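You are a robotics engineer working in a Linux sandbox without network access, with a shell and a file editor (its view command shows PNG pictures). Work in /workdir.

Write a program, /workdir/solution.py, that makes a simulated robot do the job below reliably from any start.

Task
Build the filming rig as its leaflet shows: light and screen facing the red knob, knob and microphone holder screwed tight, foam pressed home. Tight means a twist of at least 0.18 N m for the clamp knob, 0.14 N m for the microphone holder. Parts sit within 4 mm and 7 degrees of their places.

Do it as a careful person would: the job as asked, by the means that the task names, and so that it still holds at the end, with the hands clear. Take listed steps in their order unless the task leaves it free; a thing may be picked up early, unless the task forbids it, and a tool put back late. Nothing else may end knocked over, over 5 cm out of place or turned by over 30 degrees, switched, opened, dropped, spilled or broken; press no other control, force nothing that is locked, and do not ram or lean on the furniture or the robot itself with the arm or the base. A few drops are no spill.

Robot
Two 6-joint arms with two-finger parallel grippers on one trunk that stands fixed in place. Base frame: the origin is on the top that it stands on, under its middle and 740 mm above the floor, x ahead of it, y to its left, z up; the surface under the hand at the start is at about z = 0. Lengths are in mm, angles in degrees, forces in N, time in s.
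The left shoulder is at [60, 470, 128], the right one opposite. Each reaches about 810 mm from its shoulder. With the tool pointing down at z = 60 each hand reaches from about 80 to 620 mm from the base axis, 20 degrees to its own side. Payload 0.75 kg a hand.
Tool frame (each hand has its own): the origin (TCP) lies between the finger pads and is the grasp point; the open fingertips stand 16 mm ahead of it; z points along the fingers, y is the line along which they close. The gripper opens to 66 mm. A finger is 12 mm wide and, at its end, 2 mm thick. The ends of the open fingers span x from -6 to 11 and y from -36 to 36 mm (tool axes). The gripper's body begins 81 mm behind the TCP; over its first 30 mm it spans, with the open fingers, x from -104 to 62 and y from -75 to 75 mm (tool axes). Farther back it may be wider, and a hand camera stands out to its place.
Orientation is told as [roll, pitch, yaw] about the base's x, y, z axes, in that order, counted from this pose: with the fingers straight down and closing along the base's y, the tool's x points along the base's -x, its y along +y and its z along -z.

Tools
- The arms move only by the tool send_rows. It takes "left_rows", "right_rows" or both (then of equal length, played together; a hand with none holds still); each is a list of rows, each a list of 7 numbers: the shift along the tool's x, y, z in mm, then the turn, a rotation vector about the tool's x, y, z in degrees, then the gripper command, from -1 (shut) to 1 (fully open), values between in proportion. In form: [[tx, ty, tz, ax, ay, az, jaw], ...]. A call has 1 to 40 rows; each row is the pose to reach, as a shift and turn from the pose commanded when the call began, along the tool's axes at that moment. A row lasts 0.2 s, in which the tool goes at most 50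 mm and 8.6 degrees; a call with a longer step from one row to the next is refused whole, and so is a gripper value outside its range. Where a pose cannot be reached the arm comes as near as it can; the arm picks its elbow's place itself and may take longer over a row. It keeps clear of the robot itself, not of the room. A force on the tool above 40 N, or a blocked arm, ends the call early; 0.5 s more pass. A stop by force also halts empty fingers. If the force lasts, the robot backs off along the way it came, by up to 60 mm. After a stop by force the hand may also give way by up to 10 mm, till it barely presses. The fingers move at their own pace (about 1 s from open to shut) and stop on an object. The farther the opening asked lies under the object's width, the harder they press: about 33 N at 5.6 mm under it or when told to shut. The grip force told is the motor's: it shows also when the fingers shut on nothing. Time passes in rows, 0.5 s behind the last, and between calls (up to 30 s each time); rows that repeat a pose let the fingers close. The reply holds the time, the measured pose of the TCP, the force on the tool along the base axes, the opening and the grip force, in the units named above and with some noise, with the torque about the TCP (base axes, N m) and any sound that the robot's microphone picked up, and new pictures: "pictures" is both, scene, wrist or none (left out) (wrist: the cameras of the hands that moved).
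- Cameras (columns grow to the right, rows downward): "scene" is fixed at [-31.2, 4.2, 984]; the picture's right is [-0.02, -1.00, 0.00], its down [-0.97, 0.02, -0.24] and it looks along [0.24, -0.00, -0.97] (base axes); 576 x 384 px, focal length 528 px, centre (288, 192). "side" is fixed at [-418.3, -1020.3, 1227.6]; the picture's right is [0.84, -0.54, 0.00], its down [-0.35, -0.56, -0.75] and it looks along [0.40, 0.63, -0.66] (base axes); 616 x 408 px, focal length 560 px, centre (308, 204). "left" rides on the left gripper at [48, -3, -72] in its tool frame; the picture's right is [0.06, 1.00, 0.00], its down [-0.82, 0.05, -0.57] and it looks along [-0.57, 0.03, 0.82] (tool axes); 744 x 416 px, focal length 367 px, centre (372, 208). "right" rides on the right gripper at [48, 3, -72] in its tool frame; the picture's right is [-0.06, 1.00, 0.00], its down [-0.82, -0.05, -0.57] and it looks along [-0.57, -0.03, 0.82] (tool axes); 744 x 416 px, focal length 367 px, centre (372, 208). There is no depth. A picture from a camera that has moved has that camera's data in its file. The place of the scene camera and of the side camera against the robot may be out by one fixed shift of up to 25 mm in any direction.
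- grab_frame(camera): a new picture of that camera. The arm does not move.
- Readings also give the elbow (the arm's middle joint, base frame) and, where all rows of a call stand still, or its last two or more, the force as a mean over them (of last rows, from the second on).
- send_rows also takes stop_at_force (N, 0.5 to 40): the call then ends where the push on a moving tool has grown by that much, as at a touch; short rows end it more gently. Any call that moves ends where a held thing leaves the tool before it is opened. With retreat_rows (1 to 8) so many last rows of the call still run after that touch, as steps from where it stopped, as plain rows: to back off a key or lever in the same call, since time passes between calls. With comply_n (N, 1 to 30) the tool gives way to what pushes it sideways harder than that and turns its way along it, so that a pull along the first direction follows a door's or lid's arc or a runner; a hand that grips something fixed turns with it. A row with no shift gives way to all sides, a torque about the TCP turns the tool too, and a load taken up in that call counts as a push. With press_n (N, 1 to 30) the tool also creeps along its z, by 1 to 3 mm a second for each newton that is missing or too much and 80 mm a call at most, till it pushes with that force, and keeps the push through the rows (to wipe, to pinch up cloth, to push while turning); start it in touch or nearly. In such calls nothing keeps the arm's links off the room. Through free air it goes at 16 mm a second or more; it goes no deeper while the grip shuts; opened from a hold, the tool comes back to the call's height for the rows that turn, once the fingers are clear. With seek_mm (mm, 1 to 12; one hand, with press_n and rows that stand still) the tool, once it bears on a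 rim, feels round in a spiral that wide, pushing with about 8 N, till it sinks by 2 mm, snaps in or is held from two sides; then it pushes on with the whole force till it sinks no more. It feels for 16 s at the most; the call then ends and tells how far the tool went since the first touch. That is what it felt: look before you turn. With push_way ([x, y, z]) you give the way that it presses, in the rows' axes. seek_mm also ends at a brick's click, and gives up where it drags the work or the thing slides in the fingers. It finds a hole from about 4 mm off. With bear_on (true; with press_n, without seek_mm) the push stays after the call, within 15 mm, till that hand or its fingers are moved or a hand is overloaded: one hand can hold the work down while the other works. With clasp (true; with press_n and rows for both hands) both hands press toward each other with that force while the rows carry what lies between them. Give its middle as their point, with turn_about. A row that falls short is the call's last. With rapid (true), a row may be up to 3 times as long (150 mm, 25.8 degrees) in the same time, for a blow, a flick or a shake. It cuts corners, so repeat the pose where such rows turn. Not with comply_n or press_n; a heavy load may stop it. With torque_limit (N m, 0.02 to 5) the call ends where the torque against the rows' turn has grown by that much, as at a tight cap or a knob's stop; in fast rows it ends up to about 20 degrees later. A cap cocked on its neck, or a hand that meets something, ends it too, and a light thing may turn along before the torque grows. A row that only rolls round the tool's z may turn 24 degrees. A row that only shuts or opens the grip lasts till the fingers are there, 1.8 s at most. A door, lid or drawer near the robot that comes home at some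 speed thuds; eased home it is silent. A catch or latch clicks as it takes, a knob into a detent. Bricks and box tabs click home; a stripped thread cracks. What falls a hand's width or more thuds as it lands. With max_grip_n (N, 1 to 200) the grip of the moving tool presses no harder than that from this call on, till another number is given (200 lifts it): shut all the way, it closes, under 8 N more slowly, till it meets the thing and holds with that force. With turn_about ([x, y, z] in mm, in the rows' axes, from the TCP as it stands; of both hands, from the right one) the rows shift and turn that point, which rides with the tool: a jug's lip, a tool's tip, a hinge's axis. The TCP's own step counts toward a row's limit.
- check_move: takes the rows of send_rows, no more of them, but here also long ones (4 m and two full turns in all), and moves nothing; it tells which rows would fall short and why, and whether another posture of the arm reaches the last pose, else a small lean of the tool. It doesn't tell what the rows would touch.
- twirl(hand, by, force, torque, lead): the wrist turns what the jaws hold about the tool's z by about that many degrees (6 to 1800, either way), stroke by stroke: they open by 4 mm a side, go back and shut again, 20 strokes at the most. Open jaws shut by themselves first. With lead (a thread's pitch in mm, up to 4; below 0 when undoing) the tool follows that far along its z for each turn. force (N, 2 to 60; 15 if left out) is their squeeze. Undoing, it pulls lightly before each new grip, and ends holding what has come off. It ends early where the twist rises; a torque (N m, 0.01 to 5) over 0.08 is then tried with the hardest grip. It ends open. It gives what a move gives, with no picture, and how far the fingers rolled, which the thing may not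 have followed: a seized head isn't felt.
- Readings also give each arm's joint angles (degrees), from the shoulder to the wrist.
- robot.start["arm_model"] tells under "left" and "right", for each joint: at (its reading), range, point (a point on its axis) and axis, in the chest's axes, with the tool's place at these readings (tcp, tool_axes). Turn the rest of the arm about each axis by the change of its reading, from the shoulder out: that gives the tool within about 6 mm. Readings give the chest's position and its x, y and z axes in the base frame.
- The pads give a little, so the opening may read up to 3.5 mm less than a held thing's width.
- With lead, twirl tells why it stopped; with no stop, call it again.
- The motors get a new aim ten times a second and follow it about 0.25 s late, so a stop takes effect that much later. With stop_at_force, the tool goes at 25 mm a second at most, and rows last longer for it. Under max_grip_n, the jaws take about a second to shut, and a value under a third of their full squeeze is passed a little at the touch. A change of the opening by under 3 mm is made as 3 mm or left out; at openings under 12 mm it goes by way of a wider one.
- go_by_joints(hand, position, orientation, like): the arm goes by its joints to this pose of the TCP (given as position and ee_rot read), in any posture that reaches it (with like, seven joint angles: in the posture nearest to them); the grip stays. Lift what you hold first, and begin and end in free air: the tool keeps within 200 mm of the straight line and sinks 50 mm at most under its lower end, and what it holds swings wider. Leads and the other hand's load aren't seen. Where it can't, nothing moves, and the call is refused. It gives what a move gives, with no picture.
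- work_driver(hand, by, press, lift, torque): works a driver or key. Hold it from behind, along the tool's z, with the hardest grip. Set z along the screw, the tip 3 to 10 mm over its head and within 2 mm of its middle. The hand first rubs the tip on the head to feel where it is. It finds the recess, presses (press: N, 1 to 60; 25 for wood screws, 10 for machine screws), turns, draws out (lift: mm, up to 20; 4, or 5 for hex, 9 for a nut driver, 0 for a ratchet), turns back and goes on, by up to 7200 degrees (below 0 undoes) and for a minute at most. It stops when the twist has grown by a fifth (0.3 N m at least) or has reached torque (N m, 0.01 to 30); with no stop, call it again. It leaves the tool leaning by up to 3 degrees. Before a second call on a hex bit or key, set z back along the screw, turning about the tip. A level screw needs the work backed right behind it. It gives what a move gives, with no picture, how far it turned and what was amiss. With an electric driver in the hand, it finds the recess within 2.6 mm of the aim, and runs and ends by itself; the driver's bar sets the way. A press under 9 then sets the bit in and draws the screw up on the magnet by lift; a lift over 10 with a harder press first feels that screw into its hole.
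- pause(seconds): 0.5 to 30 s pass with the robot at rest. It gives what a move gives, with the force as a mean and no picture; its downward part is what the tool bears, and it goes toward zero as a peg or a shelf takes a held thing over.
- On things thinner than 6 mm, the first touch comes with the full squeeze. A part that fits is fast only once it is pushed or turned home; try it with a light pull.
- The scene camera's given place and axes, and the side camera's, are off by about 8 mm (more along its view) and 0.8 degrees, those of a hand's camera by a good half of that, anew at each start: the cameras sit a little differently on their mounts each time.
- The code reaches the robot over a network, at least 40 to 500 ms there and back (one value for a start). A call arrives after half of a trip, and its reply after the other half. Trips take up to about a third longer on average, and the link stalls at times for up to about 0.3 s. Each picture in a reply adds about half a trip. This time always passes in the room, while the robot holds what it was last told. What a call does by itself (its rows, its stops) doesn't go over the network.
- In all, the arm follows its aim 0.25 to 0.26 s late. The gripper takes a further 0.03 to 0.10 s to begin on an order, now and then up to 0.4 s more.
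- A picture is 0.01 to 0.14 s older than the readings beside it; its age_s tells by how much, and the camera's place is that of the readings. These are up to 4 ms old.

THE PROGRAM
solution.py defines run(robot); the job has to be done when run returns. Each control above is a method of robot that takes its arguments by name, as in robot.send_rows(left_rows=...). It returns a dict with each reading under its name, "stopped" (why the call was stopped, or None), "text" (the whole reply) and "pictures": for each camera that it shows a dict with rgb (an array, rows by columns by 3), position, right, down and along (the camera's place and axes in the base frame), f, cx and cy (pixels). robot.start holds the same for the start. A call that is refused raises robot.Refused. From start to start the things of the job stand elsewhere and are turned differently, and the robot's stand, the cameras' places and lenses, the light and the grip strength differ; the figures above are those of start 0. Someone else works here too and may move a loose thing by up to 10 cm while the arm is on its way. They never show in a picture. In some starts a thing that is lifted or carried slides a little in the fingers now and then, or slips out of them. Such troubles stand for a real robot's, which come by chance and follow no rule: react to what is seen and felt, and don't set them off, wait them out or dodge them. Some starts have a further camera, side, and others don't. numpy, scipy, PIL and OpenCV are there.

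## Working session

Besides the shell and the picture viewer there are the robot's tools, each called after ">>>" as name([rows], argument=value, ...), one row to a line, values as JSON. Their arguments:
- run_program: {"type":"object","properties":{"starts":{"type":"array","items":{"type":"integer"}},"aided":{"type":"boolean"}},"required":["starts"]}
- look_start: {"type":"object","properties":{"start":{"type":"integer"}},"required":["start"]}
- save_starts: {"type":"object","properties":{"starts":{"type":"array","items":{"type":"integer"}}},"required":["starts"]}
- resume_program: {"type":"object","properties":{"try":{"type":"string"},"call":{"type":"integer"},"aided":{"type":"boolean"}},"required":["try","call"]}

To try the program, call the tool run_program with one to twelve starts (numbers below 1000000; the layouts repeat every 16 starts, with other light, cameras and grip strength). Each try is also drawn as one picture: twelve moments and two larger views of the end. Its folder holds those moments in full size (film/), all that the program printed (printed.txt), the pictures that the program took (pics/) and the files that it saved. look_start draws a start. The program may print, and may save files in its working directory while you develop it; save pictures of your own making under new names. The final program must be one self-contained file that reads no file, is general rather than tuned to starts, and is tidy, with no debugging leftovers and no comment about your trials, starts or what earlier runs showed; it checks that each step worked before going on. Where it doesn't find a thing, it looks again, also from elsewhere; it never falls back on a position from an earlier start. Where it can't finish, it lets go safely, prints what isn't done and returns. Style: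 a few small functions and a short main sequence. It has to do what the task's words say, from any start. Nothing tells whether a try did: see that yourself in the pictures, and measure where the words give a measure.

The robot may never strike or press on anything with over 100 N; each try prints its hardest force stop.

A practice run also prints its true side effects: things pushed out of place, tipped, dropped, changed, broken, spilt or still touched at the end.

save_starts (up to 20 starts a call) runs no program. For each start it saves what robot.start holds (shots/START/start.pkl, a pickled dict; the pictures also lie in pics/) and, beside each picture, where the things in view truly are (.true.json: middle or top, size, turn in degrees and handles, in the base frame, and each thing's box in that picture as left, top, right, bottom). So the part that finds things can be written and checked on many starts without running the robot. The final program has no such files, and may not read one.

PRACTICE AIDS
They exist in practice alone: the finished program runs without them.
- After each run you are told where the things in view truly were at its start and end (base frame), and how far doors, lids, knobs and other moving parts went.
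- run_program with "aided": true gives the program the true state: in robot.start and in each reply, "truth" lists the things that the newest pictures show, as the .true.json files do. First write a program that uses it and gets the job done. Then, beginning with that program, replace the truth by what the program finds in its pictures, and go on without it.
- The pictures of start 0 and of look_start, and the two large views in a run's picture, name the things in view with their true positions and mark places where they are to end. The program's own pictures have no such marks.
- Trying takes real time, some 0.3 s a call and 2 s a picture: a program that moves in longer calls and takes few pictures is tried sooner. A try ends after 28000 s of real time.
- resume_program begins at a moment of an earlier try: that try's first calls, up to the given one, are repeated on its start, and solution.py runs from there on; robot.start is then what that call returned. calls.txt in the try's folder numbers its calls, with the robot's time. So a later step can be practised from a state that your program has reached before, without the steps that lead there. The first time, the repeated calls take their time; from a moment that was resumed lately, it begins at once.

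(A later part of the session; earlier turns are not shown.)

```bash
cd /workdir && cat src/e_find.py src/f_plan.py src/g_grasp.py
```

```text
# ---------------------------------------------------------------- finding things anywhere on the table

CELL = 6
CELLS = np.stack(np.meshgrid(np.arange(-40, 740, CELL), np.arange(-620, 620, CELL), [0.0], indexing="ij"), -1)[:, :, 0]


def ground(scene, points, apart=()):
    """The height of what lies under points: the table, the base or the board."""
    height = np.zeros(points.shape[:-1])
    for thing in scene.things["base"], scene.things["board"]:
        if thing.parent and thing not in apart:
            plate = thing.solids[0]
            height[np.all(np.abs(apply(inv(thing.pose()), points)[..., :2]) < plate.high[:2], -1)] = plate.high[2]
    return height


def room_round(things, points):
    """How far points are from the nearest of the things, up to 90 mm."""
    least = np.full(len(points), 90.0)
    for thing in things:
        local = apply(inv(thing.pose()), points)
        near = norm(local - thing.middle, axis=1) < thing.radius + 80
        for solid in thing.solids if near.any() else ():
            least[near] = np.minimum(least[near], solid.distance(local[near]))
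    return least


def resting(thing, tilt):
    """The pose of a thing that rests with this tilt, its middle over the origin."""
    T = turn(tilt)
    return shift(*-apply(T, thing.middle)[:2], -apply(T, thing.skin)[:, 2].min()) @ T


class Clue:
    """What one picture tells about where a thing is."""

    def __init__(self, scene, picture, thing):
        self.picture, self.back = picture, inv(picture.pose())
        self.blockers = scene.blockers(picture, *thing.family())
        bare = apply(self.back, CELLS[16:80:4, 30:-30:4].reshape(-1, 3))
        bare = bare[in_sight(picture, bare, self.blockers)]
        wood = picture.rgb[picture.pixels(picture.project(bare))] if len(bare) > 20 else picture.rgb.reshape(-1, 3)
        warmth = wood[:, 0] / (wood[:, 2] + 20)
        wood = np.median(wood[warmth >= np.percentile(warmth, 30)], 0)
        c = np.log(cv2.GaussianBlur(picture.rgb, (0, 0), 0.8) / wood + 0.04)
        self.tint = np.dstack([c[..., 0] - c[..., 1], c[..., 2] - c[..., 1], c.mean(2)])
        self.alike = self.coloured(thing.name)

    def coloured(self, name):
        return np.any([cv2.inRange(self.tint, *np.transpose(box).astype(float)) for box in COLOURS[name]], 0)

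    def shows(self, points):
        return in_sight(self.picture, apply(self.back, points), self.blockers)

    def matches(self, points):
        points = apply(self.back, points)
        return self.alike[self.picture.pixels(self.picture.project(points))] & self.picture.holds(points)

    def rate(self, solids, T, moves, slack):
        """How well edges and colours suit solids at pose T after each of the moves, and how much that counts."""
        picture, scale = self.picture, self.picture.f / norm(apply(self.back, T[:3, 3]))
        edge = outline(picture, solids, self.back @ T, self.blockers, 5)
        if len(edge[0]) < 8:
            return np.zeros(len(moves)), 0.0
        points, ways, out = edge[:, ::len(edge[0]) // 120 + 1] @ T[:3, :3].T
        points = points + T[:3, 3] + moves[:, None]
        normals = picture.normals(apply(self.back, points[len(moves) // 2]), ways @ self.back[:3, :3].T)
        edges = picture.closeness(picture.project(apply(self.back, points)), normals, 2.5 + slack * scale).mean(1)
        rim = out.any(1)
        step = out[rim] * (2.5 / scale + slack)
        colour = self.matches(points[:, rim] - step) * (1 - 0.7 * self.matches(points[:, rim] + step))
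        return edges * (0.3 + 0.7 * np.sqrt(colour.sum(1) / (rim.sum() + 1))), np.sqrt(len(edge[0]))


def likely_spots(scene, thing, clues, rest):
    """The places where a blob of the thing's colour and size shows in most pictures, the best first."""
    size = np.ptp(apply(rest, thing.skin), axis=0)
    floor = CELLS + ground(scene, CELLS, [thing])[..., None] * Z * (thing.radius < 120)
    cells = floor + Z * np.median(apply(rest, thing.skin)[:, 2])
    matches = np.array([clue.matches(cells) for clue in clues])
    open_to = matches.sum(0) >= min(2, 1 + len(clues) // 8)
    open_to[open_to] = Balls(STAND).distance(cells[open_to]) > 8
    if scene.things["leaflet"].parent and thing.name != "leaflet":
        behind = apply(inv(scene.things["leaflet"].pose()), cells)
        open_to &= (behind[..., 1] < -12) | (np.abs(behind[..., 0]) > 222) & (behind[..., 1] < 150)
    open_to[open_to] = room_round(set(scene.known()) - set(thing.family()), cells[open_to]) > 2
    shown = np.array([clue.shows(cells[open_to]) for clue in clues])
    share = np.zeros(open_to.shape)
    share[open_to] = ((matches[:, open_to] & shown).sum(0) / (shown.sum(0) + 0.12 * len(clues))) ** 2
    blur = np.sqrt(size[0] * size[1]) / 3.5 / CELL
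    blob = cv2.GaussianBlur(share, (0, 0), blur) - 2 * cv2.GaussianBlur(share, (0, 0), 3 * blur)
    peaks = (blob == cv2.dilate(blob, np.ones((2 * int(1.5 * blur) + 3,) * 2))) & (blob > max(0.15 * blob.max(), 0.01))
    return floor[peaks][np.argsort(-blob[peaks])[:6]]


def search(scene, thing, pictures, rests):
    """The resting pose of a thing that suits the pictures best, and its rating (0 to 1)."""
    clues, back = [Clue(scene, picture, thing) for picture in pictures], inv(thing.pose())
    solids = [Placed(solid, back @ kin.pose()) for kin in thing.family() for solid in kin.solids]
    others = set(scene.known()) - set(thing.family())
    grid = np.array(list(itertools.product(range(-5, 6), range(-5, 6), [0]))) / 5

    def rated(views, rest, spot, yaw, span):
        ratings, counts = zip(*[clue.rate(solids, shift(spot) @ turn(Z * yaw) @ rest, grid * span, span / 5)
                                for clue in views])
        rating = np.array(counts) @ ratings / (sum(counts) + 2)
        return rating.max(), spot + grid[rating.argmax()] * span, yaw

    best = 0.0, np.eye(4)
    for tilt, period in rests:
        rest = resting(thing, tilt)
        for spot in likely_spots(scene, thing, clues, rest):
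            probes = apply(shift(spot) @ rest, thing.skin[::4])
            views = sorted(clues, key=lambda c: -c.shows(probes).mean() * c.picture.f / norm(apply(c.back, spot)))[:5]
            span, step = 0.4 * thing.radius + 8, 15
            tries = [rated(views[:3], rest, spot, yaw, span) for yaw in range(0, period, step)]
            for keep in (3, 2, 2):
                span, step = max(span / 3, 3), step / 2.5
                tries = [max((rated(views, rest, at, yaw + k * step, span) for k in ((-1, 0, 1) if period > 1 else [0])),
                             key=first) for _, at, yaw in sorted(tries, key=first)[-keep:]]
            rating, at, yaw = max(tries, key=first)
            rating *= room_round(others, apply(shift(at) @ turn(Z * yaw) @ rest, thing.skin)).min() > -4
            log("    spot", thing.name, tilt, at, yaw, rating)  # DEV
            best = max(best, (rating, shift(at) @ turn(Z * yaw) @ rest), key=first)
            if rating > 0.55:
                break
    return best


# ---------------------------------------------------------------- keeping clear

class Setback(Exception):
    """A step didn't work out."""


class Room:
    """All that one hand has to keep clear of. A load is a thing and its pose in the hand."""

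    def __init__(self, scene, hand, apart=(), others=None):
        self.hand, things = hand, [thing for thing in scene.known() if thing not in apart]
        self.load = [apply(thing.local, thing.skin) for thing in things if thing.parent is hand]
        self.things = [thing for thing in things if thing.parent is not hand]
        self.bodies = [scene.other(hand).body()] if others is None else others
        leaflet = scene.things["leaflet"]
        self.wall = leaflet.pose()[0, 3] + 200 if leaflet.parent else 560

    def distance(self, points):
        """How far points are from the table, the wall, the robot's stand and the things."""
        flat = points.reshape(-1, 3)
        each = flat[:, 2], self.wall - flat[:, 0], Balls(STAND).distance(flat), room_round(self.things, flat)
        return np.min(each, 0).reshape(points.shape[:-1])

    def clearance(self, q, gap=None):
        """The free space round arm, hand and load for each set of joint angles."""
        centres, radii = self.hand.balls(q, max(self.hand.arm.gap, self.hand.arm.opening) if gap is None else gap)
        own = norm(centres[:, -16:-12, None] - centres[:, None, -11:-8], axis=3).min((1, 2)) - 50
        for points in self.load:
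            centres = np.hstack([centres, apply(self.hand.pose_at(np.atleast_2d(q)), points)])
            radii = np.r_[radii, np.zeros(len(points))]
        least = self.distance(centres)
        for body in self.bodies:
            least = np.minimum(least, body.distance(centres.reshape(-1, 3)).reshape(least.shape) - 0.5 * radii)
        return np.where(own < 0, own, (least - radii).min(1))

    def passable(self, a, b, margin):
        """Whether the straight way between two postures keeps a margin, which may shrink toward its ends."""
        path = resample([a, b], 18)
        free, gone = self.clearance(path), 3.0 * np.arange(len(path))
        return np.all(free > np.minimum(np.minimum(free[0] + gone, free[-1] + gone[::-1]), margin) - 3.1)

    def route(self, start, goal):
        """Postures that lead from start to goal."""
        random = np.random.default_rng(0)
        for margin, count in ((28, 14), (28, 50), (16, 80)):
            if self.passable(start, goal, margin):
                return [goal]
            sides = []
            for end in (start, goal):
                raised = self.hand.joints_for(np.array([shift(Z * h) @ self.hand.pose_at(end) for h in (50, 100, 170)]))
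                stops = raised[random.integers(3, size=count)] + random.normal(size=(count, 6)) * [10, 10, 12, 12, 12, 20]
                stops = np.clip(np.vstack([raised, stops - [0, 8, 0, 0, 0, 0]]), *JOINT_RANGE)
                sides.append([end] + [q for q in stops[self.clearance(stops) > margin] if self.passable(end, q, margin)])
            pairs = sorted(itertools.product(*sides), key=lambda pair: len(resample([start, *pair, goal], 10)))
            for a, b in pairs[:6 * count]:
                if self.passable(a, b, margin):
                    return [a, b, goal]
        raise Setback(f"the {self.hand.name} hand has no free way")


def travel(scene, hand, q):
    if not hand.arm.follow(Room(scene, hand).route(hand.arm.q, q)):
        raise Setback(f"the {hand.name} hand was stopped on its way")


def upright(x, y, z, yaw, lean=0):
    """A tool pose with the fingers down, leaning toward the heading that its camera looks along."""
    return shift(x, y, z) @ turn(Z * yaw) @ turn(Y * (180 - lean))


def parking(hand):
    return hand.joints_for(upright(290, 490 * SIDE[hand.name], 320, -90 * SIDE[hand.name]))


def viewpoints(scene, hand, point, distances, others=None):
    """Free postures from which a hand's camera has a point in the part of its picture that no finger hides."""
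    cameras = np.array([shift(point) @ turn(Z * yaw) @ turn(X * (slope + 90)) @ turn(Z * roll) @ shift(0, 0, -distance)
                        @ turn(X * -12) for yaw in range(0, 360, 20) for slope in (25, 40, 55, 70)
                        for roll in (0, 180) for distance in distances])
    q = hand.joints_for(cameras @ inv(hand.camera.local))
    q = q[spare_range(q) > 0]
    return q[Room(scene, hand, others=others).clearance(q) > 35] if len(q) else q


# ---------------------------------------------------------------- choosing grasps

# Each part's place on the base, and how far above it the part first meets what takes it.
SEATS = {
    "cradle": (shift(-30, -52, DECK), 18),
    "knob": (shift(-30, -52, DECK + 5.5), 12.5),
    "holder": (shift(92, 0, DECK), 10),
    "post": (shift(-30, 48, DECK), 28.3),
    "ring": (shift(-30, 48, DECK + 73), 22),
    "phone": (shift(-30, -0.25, DECK + 5.5), 28.5),
    "microphone": (shift(92, 0, DECK + 24), 40),
    "foam": (shift(92, 0, DECK + 87), 26),
}
BACK_OFF = 55
Grasp = collections.namedtuple("Grasp", "pose width cost")
Leg = collections.namedtuple("Leg", "hand grasp start end")


def pinches(point, closing, ways, width, depth, cost=0.0):
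    """Grasps that close along one axis on a point, the fingertips reaching depth past it; ways are (way, cost)."""
    for (way, extra), side in itertools.product(ways, (1, -1)):
        T = shift(point)
        T[:3, :3] = np.c_[np.cross(side * closing, way), side * closing, way]
        yield Grasp(T @ shift(-3 * (depth < 15), 0, depth - 15.5), width, cost + extra)


def fan(axis, angles, dear=60.0, middle=-Z):
    """Ways to come in that lean from the middle one; a lean of dear degrees costs 1."""
    return [(turn(axis * a)[:3, :3] @ middle, abs(a) / dear) for a in angles]


def all_grasps(name):
    leans = range(-90, 91, 15)
    if name == "cradle":
        yield from pinches((0, 59.6, 28), Y, fan(Y, leans), 4.2, 14)
        yield from pinches((0, 20, 4), X, fan(X, range(-180, 180, 30)), 50, 2, 3)
        yield from pinches((0, -8, 2.75), Z, fan(Z, leans[::2], 90, Y), 5.5, 10, 3)
        for x in (-18, 18):
            yield from pinches((x, 25, 2.75), Z, fan(Z, leans[2:-2:2], 90, -np.sign(x) * X), 5.5, 10, 3)
    if name == "knob":
        yield from pinches(21 * Z, Y, fan(Y, [0]), 27, 15.5)
        yield from pinches(20.5 * Z, Y, fan(Y, range(15, 166, 15)), 27, 6, 0.5)
        yield from pinches(6 * Z, Y, fan(Y, range(0, 46, 15), 60, Z), 17.6, 4, 2)
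    if name == "holder":
        yield from pinches(54 * Z, Y, fan(Y, [0]), 29, 15.5)
        yield from pinches(51 * Z, Y, fan(Y, range(30, 91, 10), 200), 29, 7, 0.5)
        yield from pinches(14 * Z, Y, fan(Y, range(0, 91, 30), 200, Z), 23.5, 6, 1.5)
    if name == "post":
        yield from pinches(84 * Z, Y, fan(Y, leans[6:]), 16, 12)
        yield from pinches(75 * Z, Y, fan(Y, leans[8:]), 16, 1, 1)
    if name == "ring":
        for angle in range(-120, 121, 20):
            spoke = turn(Y * angle)[:3, 2]
            point, cost = 98 * Z + 61 * spoke, 2.5 * abs(spoke[0])
            yield from pinches(point, Y, fan(Y, range(-60, 61, 20), 90, -spoke), 20, 9, cost)
            for face in (1, -1):
                yield from pinches(point, spoke, fan(spoke, range(-40, 41, 20), 90, face * Y), 23, 5, cost + 0.6)
    if name == "phone":
        for x in range(-60, 61, 12):
            yield from pinches((x, 0, 60), Y, fan(Y, leans, 150), 9, 12, abs(x) / 25)
    if name == "microphone":
        yield from pinches(71.5 * Z, Y, fan(Y, leans[6:]), 26, 5)
        yield from pinches(52 * Z, Y, fan(Y, (90, 105)), 20, 7)
        yield from pinches(61.5 * Z, Y, fan(Y, leans[8:11]), 34, 8, 1)
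    if name == "foam":
        yield from pinches(19 * Z, Y, fan(Y, leans[6:]), 42, 8)


@functools.cache
def grasps_of(thing):
    """The grasps in which nothing but the fingertips touches the thing."""
    def fits(grasp):
        fingers = apply(grasp.pose, finger_balls(grasp.width)[:, :3])
        return all((solid.distance(fingers) > finger_balls(0)[:, 3] - 1.2).all()
                   and (solid.distance(apply(grasp.pose, HAND_BALLS[:, :3])) > HAND_BALLS[:, 3] + 7).all()
                   for solid in thing.solids)

    return [grasp for grasp in all_grasps(thing.name) if fits(grasp)]


def likenesses(thing):
    """The turns that leave a thing looking the same."""
    if thing.name == "post":
        return np.array([turn(Z * a) @ flip for a in (0, 90, 180, 270) for flip in (np.eye(4), shift(95 * Z) @ turn(180 * X))])
    return np.array([turn(Z * a) for a in range(0, 360, 360 if thing.name in ("cradle", "ring", "phone") else 15)])


def rate_grasps(scene, hand, thing, pose, rise, grasps):
    """What each grasp costs (rows) on each likeness of the thing at a pose (columns), if it is lifted by rise."""
    room, alike = Room(scene, hand, [thing], others=[]), pose @ likenesses(thing)
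    costs = np.full((len(grasps), len(alike)), np.inf)
    for row, grasp in zip(costs, grasps):
        T = alike @ grasp.pose
        q = hand.joints_for(np.vstack([T, T @ shift(-0.4 * BACK_OFF * Z), T @ shift(-BACK_OFF * Z),
                                       shift(0.5 * rise * Z) @ T, shift(rise * Z) @ T])).reshape(5, -1, 6)
        spare = spare_range(q).min(0)
        fine = (spare > 0) & (np.ptp(q, axis=0).max(1) < 70)
        if fine.any():
            opened = room.clearance(q[:3, fine].reshape(-1, 6), min(grasp.width + 12, WIDEST)).reshape(3, -1)
            free = np.vstack([opened, room.clearance(q[3:, fine].reshape(-1, 6), grasp.width).reshape(2, -1)])
            tight = 5 / np.maximum(free[0], 0.1) + 16 / np.maximum(free[1:].min(0), 0.1)
            row[fine] = np.where(free.min(0) > 1.5, grasp.cost / 2 + tight + 5 / (spare[fine] + 2), np.inf)
    return costs, alike


def best_holds(scene, thing, pose, rise, usable=None):
    """For each hand and grasp that will do, the least cost and the likeness of the pose that has it."""
    holds = {}
    for hand in scene.hands:
        keys = [k for k in range(len(grasps_of(thing))) if usable is None or (hand, k) in usable]
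        costs, alike = rate_grasps(scene, hand, thing, pose, rise, [grasps_of(thing)[k] for k in keys])
        holds.update({(hand, k): (row.min(), alike[row.argmin()]) for k, row in zip(keys, costs) if row.min() < np.inf})
    return holds


def cheapest_leg(thing, starts, ends):
    legs = [(starts[key][0] + ends[key][0], Leg(key[0], grasps_of(thing)[key[1]], starts[key][1], ends[key][1]))
            for key in starts if key in ends]
    return min(legs, key=first, default=(np.inf, None))


def ways_by_table(scene, thing, picks, places):
    """Plans that stand the thing on a free spot of the table and take it anew."""
    spots = CELLS[20:90:5, 40:-40:5].reshape(-1, 3)
    room = Room(scene, scene.hands[0], [thing])
    free = np.minimum(room_round(room.things, spots + 10 * Z), Balls(STAND).distance(spots))
    merit = np.minimum(free, 75) - 0.06 * norm(spots - [290, 0.3 * thing.centre()[1], 0], axis=1)
    for _ in range(3):
        spot = spots[np.where(free > thing.radius, merit, -np.inf).argmax()]
        merit[norm(spots - spot, axis=1) < 110] -= 1000
        for yaw in range(0, *{"cradle": (360, 45), "post": (90, 30)}.get(thing.name, (1, 1))):
            stops = best_holds(scene, thing, shift(spot) @ turn(Z * yaw) @ resting(thing, 0 * X), 45, {*picks, *places})
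            (a, out), (b, on) = cheapest_leg(thing, picks, stops), cheapest_leg(thing, stops, places)
            yield a + b + 1, [out, on]


def ways_by_air(scene, thing, picks, places):
    """Plans that pass the thing from one hand to the other."""
    grasps, pairs = grasps_of(thing), []
    for giver, x, yaw, tilt in itertools.product(scene.hands, (240, 330), range(0, 360, 30), (0, 90)):
        pose, sides = shift(x, 0, 330) @ turn(Z * yaw) @ turn(X * tilt) @ shift(-thing.middle), []
        for hand, holds in (giver, picks), (scene.other(giver), places):
            keys = sorted((k for owner, k in holds if owner is hand), key=lambda k: holds[hand, k][0])[:40]
            side = [(holds[hand, k][0] + grasps[k].cost / 2, k, T) for k in keys for T in pose @ likenesses(thing)[::3]]
            if side:
                T = np.array([T @ grasps[k].pose for _, k, T in side])
                spare = np.minimum(*[spare_range(hand.joints_for(T @ shift(-back * Z))) for back in (0, BACK_OFF)])
                side = [(cost + 5 / (s + 2), k, T) for (cost, k, T), s in zip(side, spare) if s > 3]
            sides.append(sorted(side, key=first)[:25])
        pairs += [(a[0] + b[0] + 2 + tilt / 60, giver, a[1:], b[1:]) for a, b in itertools.product(*sides)
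                  if norm(apply(a[2] @ grasps[a[1]].pose, -80 * Z) - apply(b[2] @ grasps[b[1]].pose, -80 * Z)) > 150]
    for cost, giver, (i, given), (k, taken) in sorted(pairs, key=first)[:1500]:
        taker = scene.other(giver)
        q = giver.joints_for(given @ grasps[i].pose), taker.joints_for(taken @ grasps[k].pose)
        room = Room(scene, taker, [thing], others=[giver.body(q[0], grasps[i].width + 12)])
        if room.clearance(q[1], grasps[k].width + 20) > 12 and Room(scene, giver, [thing], []).clearance(q[0]) > 25:
            yield cost, [Leg(giver, grasps[i], picks[giver, i][1], given), Leg(taker, grasps[k], taken, places[taker, k][1])]
            return


def plan_legs(scene, thing):
    """How to bring a thing to its seat: in one go, or with a new grasp on the way."""
    seat, depth = SEATS[thing.name]
    picks = best_holds(scene, thing, thing.pose(), 45)
    straight = {(hand, k) for hand in scene.hands for k in (0, 1)} if thing.name in ("knob", "holder") else None
    places = best_holds(scene, thing, scene.things["base"].pose() @ seat, depth + 20, straight)
    cost, leg = cheapest_leg(thing, picks, places)
    plans = [(cost, [leg])]
    if cost > 5.5 and thing.name not in ("ring", "phone"):
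        plans += ways_by_table(scene, thing, picks, places)
    if min(plans, key=first)[0] > (7 if thing.name in ("ring", "phone") else 14):
        plans += ways_by_air(scene, thing, picks, places)
    cost, legs = min(plans, key=first)
    log("plan", thing.name, len(picks), len(places), np.array([p[0] for p in plans]))  # DEV
    if cost == np.inf:
        raise Setback(f"no hand can bring the {thing.name} to its place")
    return legs
```

```bash
cd /workdir && cat dev/debug.py dev/off.py dev/e7.py dev/sub.py dev/tfind.py dev/tplan.py dev/mont.py; ls runs | tail -40; du -sh runs
```

```text
# ---------------------------------------------------------------- DEV
import pickle,os,time,json,traceback
np.set_printoptions(suppress=True,linewidth=220,precision=2)
TRUE={'filming rig base':'base','parts board':'board','leaflet':'leaflet','phone cradle':'cradle','clamp knob':'knob','microphone holder':'holder','square post':'post','ring light':'ring','phone':'phone','microphone':'microphone','foam cover':'foam'}
class Dev: n=0;pic=None;marks=[];truth={};calls=0;t=0;draw=True;tag=''
def flush():
    p=Dev.pic
    if p is None: return
    line=' '.join('%s %.2f/%d%s'%(n[:4],s,len(uv),'!%d'%su if su>16 else '') for n,uv,g,s,su in Dev.marks)
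    print('  pic',getattr(p,'n',0),p.camera.name,line)
    if Dev.draw:
        im=np.ascontiguousarray(np.clip(255*(p.rgb/255)**0.8,0,255).astype(np.uint8)[...,::-1]);im=cv2.resize(im,None,fx=2,fy=2,interpolation=cv2.INTER_CUBIC)
        for n,uv,g,s,su in Dev.marks:
            for a,b in zip(uv,g): cv2.circle(im,tuple(np.round((a*2+.5)*16).astype(int)),18,(0,255,0) if b>.5 else (0,255,255) if b>0 else (0,0,255),-1,cv2.LINE_AA,4)
        os.makedirs('dbg',exist_ok=True);cv2.imwrite('v%03d.jpg'%getattr(p,'n',0),im,[1,85])
    Dev.pic=None;Dev.marks=[]
def note(picture,thing,points,good,share,surprise):
    if picture is not Dev.pic: flush()
    Dev.pic=picture;Dev.marks.append((thing.name,picture.project(points),good,share,surprise))
def log(*a): flush();print('[%d %.0fs]'%(Dev.calls,Dev.t),*[round(float(x),2) if isinstance(x,(float,np.floating)) else x for x in a])
class Spy:
    def __init__(s,r): s.r=r;s.start=r.start;s.Refused=r.Refused;s.tape=[];s.see(r.start)
    def see(s,o):
        for t in o.get('truth') or []:
            if t['name'] in TRUE: Dev.truth[TRUE[t['name']]]=t
        Dev.t=o.get('t',Dev.t)
    def __getattr__(s,k):
        def f(**kw):
            try: o=getattr(s.r,k)(**kw)
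            except s.Refused as e: s.tape.append((k,kw,str(e)));raise
            s.see(o);Dev.calls+=1;s.tape.append((k,kw,o))
            if o.get('stopped'): log('STOP',k,o['stopped'])
            return o
        return f
_take=Scene.take
def take2(self,camera):
    p=_take(self,camera);Dev.n+=1;p.n=Dev.n;return p
Scene.take=take2
def true_pose(thing,t=None):
    t=t or Dev.truth[thing.name];R=turn(Z*t['yaw'])
    if thing.name=='leaflet': return shift(*t['centre'][:2],0)@R@shift(0,-96,1.5)@turn(X*-30.3)
    if t['tilt']>60: R=turn(Z*(t['yaw']+180))@turn(Y*t['tilt']);return shift(t['centre'])@R@shift(-thing.middle)
    return shift(*t['centre'][:2],t['foot_top_z'][0])@R@shift(-thing.middle*[1,1,0])
# offline helpers: rebuild survey pictures with calibrated cameras
import glob
exec(''.join(open(f).read() for f in sorted(glob.glob('/workdir/src/[a-z]_*.py'))+['/workdir/dev/debug.py']))
SURVEYS=sorted(glob.glob('/workdir/runs/00[89]_start*'),key=lambda f:int(f.split('start')[1]))
def survey(path):
    D=pickle.load(open(path+'/tape.pkl','rb'))
    class R: start=D['start']
    sc=Scene(R);shots=[o['pictures'][kw['camera']] for k,kw,o in D['tape'] if k=='grab_frame'][1:]
    nf=len(sc.cameras);n=(len(shots)-nf-4)//2;shots=shots[:nf]+shots[nf+2:nf+2+n]+shots[nf+4+n:]
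    def views():
        for shot,v in zip(shots,D['views']):
            for h,q,g in zip(sc.hands,v['qs'],v['gs']): h.arm.q,h.arm.gap=q,g
            cam=[c for c in sc.cameras+[h.camera for h in sc.hands] if c.name==v['name']][0]
            R.grab_frame=lambda camera: dict(pictures={camera:shot})
            p=sc.take(cam)
            if cam.parent is sc.table: cam.local=v['C']
            else:
                fit(p,cam.parent,[]);Dev.pic=None;Dev.marks=[];m=cam.parent.parent;m.local=v['C']@inv(cam.pose())@m.local
            p=sc.take(cam);p.pose=lambda C=v['C']:C
            yield p
    return sc,D,views()
def layout(s):
    class R: start=pickle.load(open(f'/workdir/shots/{s}/start.pkl','rb'))
    sc=Scene(R);Dev.truth={}
    for f in glob.glob(f'/workdir/shots/{s}/pics/*.true.json'):
        for t in json.load(open(f))['things']:
            if t['name'] in TRUE: Dev.truth[TRUE[t['name']]]=t
    Dev.truth.setdefault('board',dict(Dev.truth['phone'],foot_top_z=[0,0]))
    if s==14: Dev.truth['microphone']['yaw']+=90
    for n,t in sc.things.items(): t.put(sc.table,true_pose(t),np.zeros(6))
    return sc
def describe(l):
    G=l.grasp.pose;return '%s %s z%s y%s'%(l.hand.name[0],G[:3,3].round(),G[:3,2].round(1),G[:3,1].round(1))
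def run(robot):
    robot=Spy(robot);scene=Scene(robot);P=[]
    for s in robot.start['truth']: pass
    for hand in scene.hands:
        T=hand.pose();up=hand.joints_for(shift(0,0,320-T[2,3])@T)
        hand.arm.follow([hand.arm.q+[0,-12,0,0,8,0],parking(hand)])
    robot.grab_frame(camera='scene')
    if 'board' not in Dev.truth: Dev.truth['board']=dict(Dev.truth['phone'],foot_top_z=[0,0])
    for n,th in scene.things.items():
        if n not in Dev.truth: print('no truth',n);continue
        T=true_pose(th)
        if n in('post','ring','phone'):
            th.put(scene.things['board'],shift(*dict(post=(50,-65,12),ring=(0,65,18),phone=(0,0,12))[n]),(.5,.5,.3,1,1,1))
        else: th.put(scene.table,T,(2,2,0,0,0,2) if Dev.truth[n]['tilt']<60 and n!='leaflet' else (4,4,1,2,2,5),shift(th.middle@T[:3,:3].T+T[:3,3]))
    def snap(c):
        p=scene.take(c)
        if c.parent is not scene.table: fit(p,c.parent,[],0.4)
        scene.study(p);P.append((p,[h.arm.q for h in scene.hands],[h.arm.gap for h in scene.hands]))
    for c in scene.cameras: snap(c)
    for hand in scene.hands:
        s=SIDE[hand.name]
        for g in (20,66):
            hand.arm.grip(g);fit(scene.take(hand.camera),hand,[],0.4)
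        log(hand.camera.local[:3,3])
        for x,y,yaw,lean in ((280,270,-90,0),(150,160,-10,0),(370,190,-170,-10),(270,-20,90,-28),(330,240,-110,22),(200,380,0,0)):
            q=hand.joints_for(upright(x,y*s,320,yaw*s,lean))
            log(q,spare_range(q),Room(scene,hand).clearance(q))
            if spare_range(q)<0: continue
            travel(scene,hand,q);snap(hand.camera)
        log(hand.offsets,hand.parent.local[:3,3],hand.camera.local[:3,3])
    out=[]
    for p,qs,gs in P:
        for h,q,g in zip(scene.hands,qs,gs): h.arm.q,h.arm.gap=q,g
        out.append(dict(name=p.camera.name,C=p.camera.pose(),qs=qs,gs=gs))
    pickle.dump(dict(start=robot.start,tape=robot.tape,views=out,poses={n:t.pose() for n,t in scene.things.items()}),open('tape.pkl','wb'))
    flush();print(time.process_time());print(' '*3000)
def sub(f,*pairs):
    import glob
    f=glob.glob('/workdir/src/'+f+'_*.py')[0] if len(f)==1 else '/workdir/'+f
    s=open(f).read()
    for a,b in zip(pairs[::2],pairs[1::2]):
        assert s.count(a)==1,(s.count(a),a)
        s=s.replace(a,b)
    open(f,'w').write(s)
def redo(f,head,new):
    """replace the def/class starting with head up to the next one of the same indent"""
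    import glob,re
    f=glob.glob('/workdir/src/'+f+'_*.py')[0] if len(f)==1 else '/workdir/'+f
    L=open(f).read().split('\n');I=[i for i,l in enumerate(L) if l.lstrip().startswith(head)];assert len(I)==1,(head,I)
    i=I[0];ind=len(L[i])-len(L[i].lstrip());j=i+1
    while j<len(L) and (not L[j].strip() or len(L[j])-len(L[j].lstrip())>ind or L[j].strip() in('}',']',')')): j+=1
    while not L[j-1].strip(): j-=1
    L[i:j]=new.strip('\n').split('\n') if new else []
    open(f,'w').write('\n'.join(L))
import sys
exec(open('/workdir/dev/off.py').read())
Dev.draw=False
L=[]
def log(*a): L.append(a)
def report(sc,D,n,pics,rests):
    th=sc.things[n];L.clear();t=time.process_time();r,T=search(sc,th,pics,rests);G=D['poses'][n]
    e=norm(apply(T,th.middle)-apply(G,th.middle));a=angle_between(T[:3,2],G[:3,2]) if n in('knob','foam','holder','microphone') else norm(rotvec(inv(T)@G))
    other=max([l[-1] for l in L if norm(l[3][:2]-apply(G,th.middle)[:2])>15]+[0])
    print('%s %.2f/%.2f e%.0f,%.0f%s (%.0fs)'%(n[:4],r,other,e,a,' BAD' if a>12 or e>(8 if len(pics)>1 else 45) else '',time.process_time()-t),end=' | ',flush=True)
    return T
for f in SURVEYS[int(sys.argv[1])::2]:
    sc,D,V=survey(f);P=list(V);print(f[-7:],end=' ')
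    for n,T in STORED.items(): sc.things[n].put(sc.things['board'],T,np.zeros(6))
    sc.things['board'].local=shift(0,0,-3000)
    for p in P[:1]:
        for n in('base','board'): report(sc,D,n,[p],RESTS[n])
    for n in('base','board','leaflet','foam','knob','cradle','microphone','holder'):
        sc.things[n].put(sc.table,report(sc,D,n,P,RESTS[n][:2 if n in('microphone','holder') else 1]),np.zeros(6))
    print()
import sys
exec(open('/workdir/dev/off.py').read())
L=[]
def log(*a): L.append(a)
for s in range(int(sys.argv[1]),16,2):
    sc=layout(s);print(s,end=': ')
    for n,(seat,d) in SEATS.items():
        th=sc.things[n];t=time.process_time()
        try: legs=plan_legs(sc,th);out=''.join(l.hand.name[0]+'%d'%angle_between(l.grasp.pose[:3,2],-Z)+('@%d'%l.grasp.pose[0,3] if n in('ring','phone') else '')+('R' if l.grasp.width==23 else '') for l in legs)
        except Setback as e: out='FAIL %d %d'%L[-1][2:4]
        print(n[:4],out,'%.1f (%.0fs)'%(L[-1][-1].min(),time.process_time()-t),end=' | ',flush=True)
        th.put(sc.things['base'],seat,np.zeros(6))
    print()
import sys,cv2,numpy as np
# usage: mont.py out cols scale rot files...
out,cols,scale,rot=sys.argv[1],int(sys.argv[2]),float(sys.argv[3]),int(sys.argv[4])
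ims=[]
for f in sys.argv[5:]:
    crop=None
    if '@' in f:
        f,c=f.split('@');crop=[int(x) for x in c.split(',')]
    im=cv2.imread(f)
    if crop: im=im[crop[1]:crop[3],crop[0]:crop[2]]
    if rot: im=im[::-1,::-1]
    im=cv2.resize(im,None,fx=scale,fy=scale,interpolation=cv2.INTER_CUBIC if scale>1 else cv2.INTER_AREA)
    cv2.putText(im,'/'.join(f.split('/')[-1:])[:-4],(3,14),0,0.5,(0,255,255),1)
    ims.append(im)
h=max(i.shape[0] for i in ims);w=max(i.shape[1] for i in ims)
ims=[np.pad(i,((0,h-i.shape[0]),(0,w-i.shape[1]),(0,0))) for i in ims]
while len(ims)%cols: ims.append(ims[0]*0)
cv2.imwrite('/workdir/view/'+out+'.png',np.vstack([np.hstack(ims[i:i+cols]) for i in range(0,len(ims),cols)]))
002_start0
003_start0
004_start11
004_start5
004_start7
005_start5
006_start5
007_start5
008_start0
008_start14
009_start10
009_start12
009_start13
009_start15
009_start2
009_start3
009_start6
009_start7
009_start8
009_start9
x009_start1
860M	runs
```

View /workdir/start0/pics/000_scene.png

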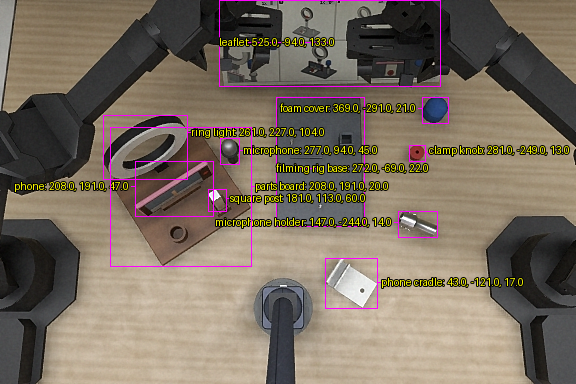

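View /workdir/start0/pics/000_side.png

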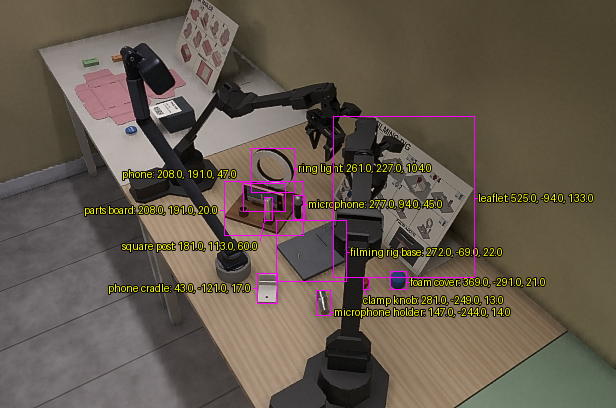

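```bash
cd /workdir && cat dev/e6.py dev/e5.py; (python dev/tfind.py 0 > /tmp/f0.txt 2>&1 &) ; python dev/tfind.py 1 > /tmp/f1.txt 2>&1; sleep 20; cat /tmp/f0.txt /tmp/f1.txt
```

```text
def jac(A):
    T=A.pose(A.q);d=A.pose(A.q+0.01*np.eye(6))
    return np.c_[(d[:,:3,3]-T[:3,3])/1000,np.radians(rotvec(d@inv(T)))]/np.radians(0.01)
def tau(A): return jac(A)@np.r_[A.force,A.torque]
def run(robot):
    np.set_printoptions(suppress=True,linewidth=200,precision=2)
    L,A=Arm(robot,'left'),Arm(robot,'right')
    D=turn(Y*180);log=[]
    L.follow([backward('left',shift(280,430,280)@D)])
    T=shift(250,-60,110)@turn(Z*30)@D
    A.follow([backward(A.hand,shift(0,0,30)@T),backward(A.hand,T)])
    q=backward(A.hand,T);up=backward(A.hand,shift(0,0,8)@T)-q
    back=up+np.where(up>0,1,-1)*np.array([1.0,2.0,1.3,1.1,1.1,1.0]);print(back)
    for ks in ((0.7,1,1,0.5,0.2,0.07,0,0),(1,1,1,0.6,0.3,0,0),(1,1,1,0,0,0)):
        print(ks)
        for i in range(5):
            A.send([q+back*k for k in ks])
            print(A.miss(q),'e',A.q-q,'tau',tau(A))
    for step in ([0,0,-0.3,0,0,0],[0,0,0,0,0,0.15]):
        print(step)
        A.read(robot.send_rows(right_rows=[[*(np.array(step)*k*10),1] for k in range(1,9)]));P=A.pose(A.q)
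        for i in range(10):
            A.read(robot.send_rows(right_rows=[[*step,1]]*2));print(untwist(inv(P)@A.pose(A.q)),A.force,A.reply['right_position'],A.reply['right_joint angles'])
    print(' '*3000)
import pickle
def jac(A):
    T=A.pose(A.q);d=A.pose(A.q+0.01*np.eye(6))
    return np.c_[(d[:,:3,3]-T[:3,3])/1000,np.radians(rotvec(d@inv(T)))]/np.radians(0.01)
def tau(A): return jac(A)@np.r_[A.force,A.torque]
def run(robot):
    np.set_printoptions(suppress=True,linewidth=200,precision=2)
    L,R=Arm(robot,'left'),Arm(robot,'right')
    D=turn(Y*180);log=[]
    L.follow([backward('left',shift(280,430,280)@D)])
    print(robot.check_move(right_rows=[[0,0,0,0,0,0,1]]))
    print(robot.check_move(right_rows=[[-900,0,0,0,0,0,1]]))
    data=[]
    for A,p in((R,(250,-60,110)),(R,(300,-300,110))):
        T=shift(*p)@turn(Z*30)@D
        A.follow([backward(A.hand,shift(0,0,30)@T),backward(A.hand,T)])
        for dx in (0,0,0,0,1,1,0,0):
            q=backward(A.hand,shift(dx,0,0)@T);up=backward(A.hand,shift(dx,0,8)@T)-q
            back=up+np.where(up>0,1,-1)*np.array([1.0,2.0,1.3,1.1,1.1,1.0])
            aim=A.aim+q-A.q
            A.send([aim+back*k for k in (0.7,1,1,0.5,0.2,0.07,0,0)])
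            print('x',dx,A.miss(q),'e',A.q-q,'held',A.aim-A.q,'tau',tau(A),A.reply['t']);data.append((A.aim-A.q,tau(A)))
        off=A.aim-q
        for dz in (5,10,20,30):
            q=backward(A.hand,shift(0,0,-dz)@T);A.send([*np.linspace(A.aim,q+off,4)[1:],q+off])
            print('z',dz,A.miss(q),'e',A.q-q,'held',A.aim-A.q,'tau',tau(A))
        for k in (1,0):
            A.send([q+off+back*k]*4);print('b',k,A.miss(q),'e',A.q-q,'held',A.aim-A.q,'tau',tau(A));data.append((A.aim-A.q,tau(A)))
    h,t=np.array(data).transpose(1,2,0)
    print([np.polyfit(h[i],t[i],1) for i in range(6)])
    t=R.reply['t'];o=robot.go_by_joints(hand='right',position=[300,-300,95],orientation=[0,0,30]);R.read(o);print(o['t']-t,o['right_position'],o['right_ee_rot'],[k for k in o if not k.startswith(('left_','right_'))])
    R.aim=backward('right',shift(300,-300,95)@turn(Z*30)@D)
    R.follow([backward('right',shift(300,-250,170)@turn(Z*90)@D)])
    L.follow([backward('left',shift(230,250,280)@turn(Z*-90)@turn(Y*-40)@D),backward('left',shift(260,20,230)@turn(Z*-82)@turn(Y*-55)@D)])
    for a,g in ((100,66),(55,66),(10,66),(-35,66),(-80,66),(-80,0),(100,0)):
        R.opening=g
        R.follow([backward('right',shift(300,-250,190)@turn(Z*a)@D)]);R.grip(g);L.read(R.reply)
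        log.append((R.q,L.q,R.gap,robot.grab_frame(camera='left')['pictures']['left']))
    pickle.dump(log,open('log.pkl','wb'))
    print(' '*3000)
_start0 base 0.61/0.00 e0,0 (0s) | boar 0.56/0.00 e1,0 (0s) | base 0.63/0.00 e1,0 (2s) | boar 0.53/0.00 e1,0 (3s) | leaf 0.70/0.00 e15,0 BAD (1s) | foam 0.76/0.00 e1,0 (0s) | knob 0.75/0.00 e1,0 (0s) | crad 0.58/0.00 e1,1 (1s) | micr 0.70/0.32 e1,0 (5s) | hold 0.52/0.31 e2,2 (4s) | 
_start3 base 0.58/0.00 e2,0 (0s) | boar 0.48/0.00 e2,2 (0s) | base 0.64/0.00 e1,0 (2s) | boar 0.53/0.00 e0,0 (3s) | leaf 0.77/0.38 e5,0 (2s) | foam 0.82/0.00 e1,0 (0s) | knob 0.73/0.00 e1,0 (0s) | crad 0.70/0.00 e1,0 (2s) | micr 0.69/0.34 e0,0 (6s) | hold 0.61/0.27 e1,0 (3s) | 
_start7 base 0.54/0.17 e2,1 (1s) | boar 0.48/0.00 e1,0 (0s) | base 0.66/0.00 e1,0 (2s) | boar 0.52/0.00 e0,0 (3s) | leaf 0.83/0.00 e5,1 (2s) | foam 0.81/0.00 e0,0 (1s) | knob 0.71/0.00 e1,0 (0s) | crad 0.65/0.00 e0,0 (1s) | micr 0.72/0.30 e0,0 (6s) | hold 0.60/0.31 e1,1 (3s) | 
_start9 base 0.61/0.00 e0,1 (0s) | boar 0.49/0.00 e1,0 (0s) | base 0.67/0.00 e1,0 (2s) | boar 0.50/0.00 e1,0 (3s) | leaf 0.80/0.00 e5,1 (1s) | foam 0.84/0.00 e1,0 (0s) | knob 0.72/0.00 e0,0 (0s) | crad 0.67/0.00 e0,0 (1s) | micr 0.70/0.32 e0,0 (5s) | hold 0.59/0.27 e1,0 (3s) | 
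start12 base 0.56/0.00 e1,0 (0s) | boar 0.49/0.00 e1,0 (0s) | base 0.67/0.00 e0,0 (2s) | boar 0.54/0.00 e1,0 (3s) | leaf 0.78/0.00 e6,0 (1s) | foam 0.84/0.00 e0,0 (0s) | knob 0.76/0.00 e0,0 (0s) | crad 0.68/0.00 e1,0 (1s) | micr 0.76/0.27 e1,0 (5s) | hold 0.57/0.32 e1,0 (2s) | 
start14 base 0.60/0.00 e1,0 (0s) | boar 0.54/0.00 e1,0 (0s) | base 0.69/0.00 e1,0 (2s) | boar 0.55/0.00 e1,0 (2s) | leaf 0.81/0.00 e4,1 (1s) | foam 0.82/0.00 e1,0 (0s) | knob 0.80/0.00 e1,0 (1s) | crad 0.60/0.00 e1,1 (1s) | micr 0.66/0.36 e3,90 BAD (4s) | hold 0.57/0.31 e1,1 (2s) | 
_start2 base 0.60/0.00 e1,0 (0s) | boar 0.53/0.00 e0,0 (0s) | base 0.66/0.00 e1,0 (2s) | boar 0.56/0.00 e1,0 (3s) | leaf 0.77/0.40 e6,0 (2s) | foam 0.87/0.00 e0,0 (0s) | knob 0.83/0.00 e0,0 (0s) | crad 0.64/0.00 e1,0 (1s) | micr 0.71/0.41 e1,0 (6s) | hold 0.59/0.32 e0,1 (2s) | 
_start6 base 0.61/0.00 e0,1 (0s) | boar 0.56/0.00 e1,0 (0s) | base 0.69/0.00 e1,0 (2s) | boar 0.52/0.00 e2,0 (3s) | leaf 0.82/0.00 e5,0 (1s) | foam 0.78/0.00 e0,0 (0s) | knob 0.74/0.00 e0,0 (0s) | crad 0.61/0.00 e0,1 (2s) | micr 0.71/0.32 e1,0 (6s) | hold 0.61/0.33 e1,1 (2s) | 
_start8 base 0.61/0.00 e0,0 (0s) | boar 0.53/0.00 e1,0 (1s) | base 0.65/0.00 e1,0 (2s) | boar 0.52/0.00 e1,0 (3s) | leaf 0.78/0.00 e6,0 (2s) | foam 0.84/0.00 e1,0 (1s) | knob 0.69/0.00 e0,0 (0s) | crad 0.60/0.00 e1,1 (1s) | micr 0.75/0.38 e0,0 (6s) | hold 0.58/0.27 e1,1 (2s) | 
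start10 base 0.63/0.00 e1,1 (0s) | boar 0.55/0.00 e1,0 (1s) | base 0.71/0.00 e0,0 (2s) | boar 0.55/0.00 e1,0 (3s) | leaf 0.80/0.00 e5,0 (1s) | foam 0.83/0.00 e1,0 (0s) | knob 0.76/0.00 e0,0 (0s) | crad 0.67/0.00 e0,0 (1s) | micr 0.68/0.38 e0,0 (6s) | hold 0.57/0.40 e8,4 (3s) | 
start13 base 0.63/0.00 e0,0 (0s) | boar 0.52/0.00 e0,0 (1s) | base 0.64/0.00 e1,0 (2s) | boar 0.52/0.00 e1,0 (3s) | leaf 0.80/0.00 e7,0 (2s) | foam 0.77/0.00 e1,0 (0s) | knob 0.82/0.00 e1,0 (0s) | crad 0.58/0.00 e1,0 (1s) | micr 0.68/0.36 e0,0 (5s) | hold 0.57/0.34 e1,1 (2s) | 
start15 base 0.66/0.00 e0,0 (0s) | boar 0.51/0.00 e1,0 (1s) | base 0.63/0.00 e1,1 (2s) | boar 0.51/0.00 e1,0 (3s) | leaf 0.77/0.00 e5,1 (1s) | foam 0.85/0.00 e1,0 (1s) | knob 0.76/0.00 e1,0 (0s) | crad 0.64/0.00 e2,1 (1s) | micr 0.64/0.38 e1,0 (6s) | hold 0.54/0.36 e1,1 (4s) | 
```

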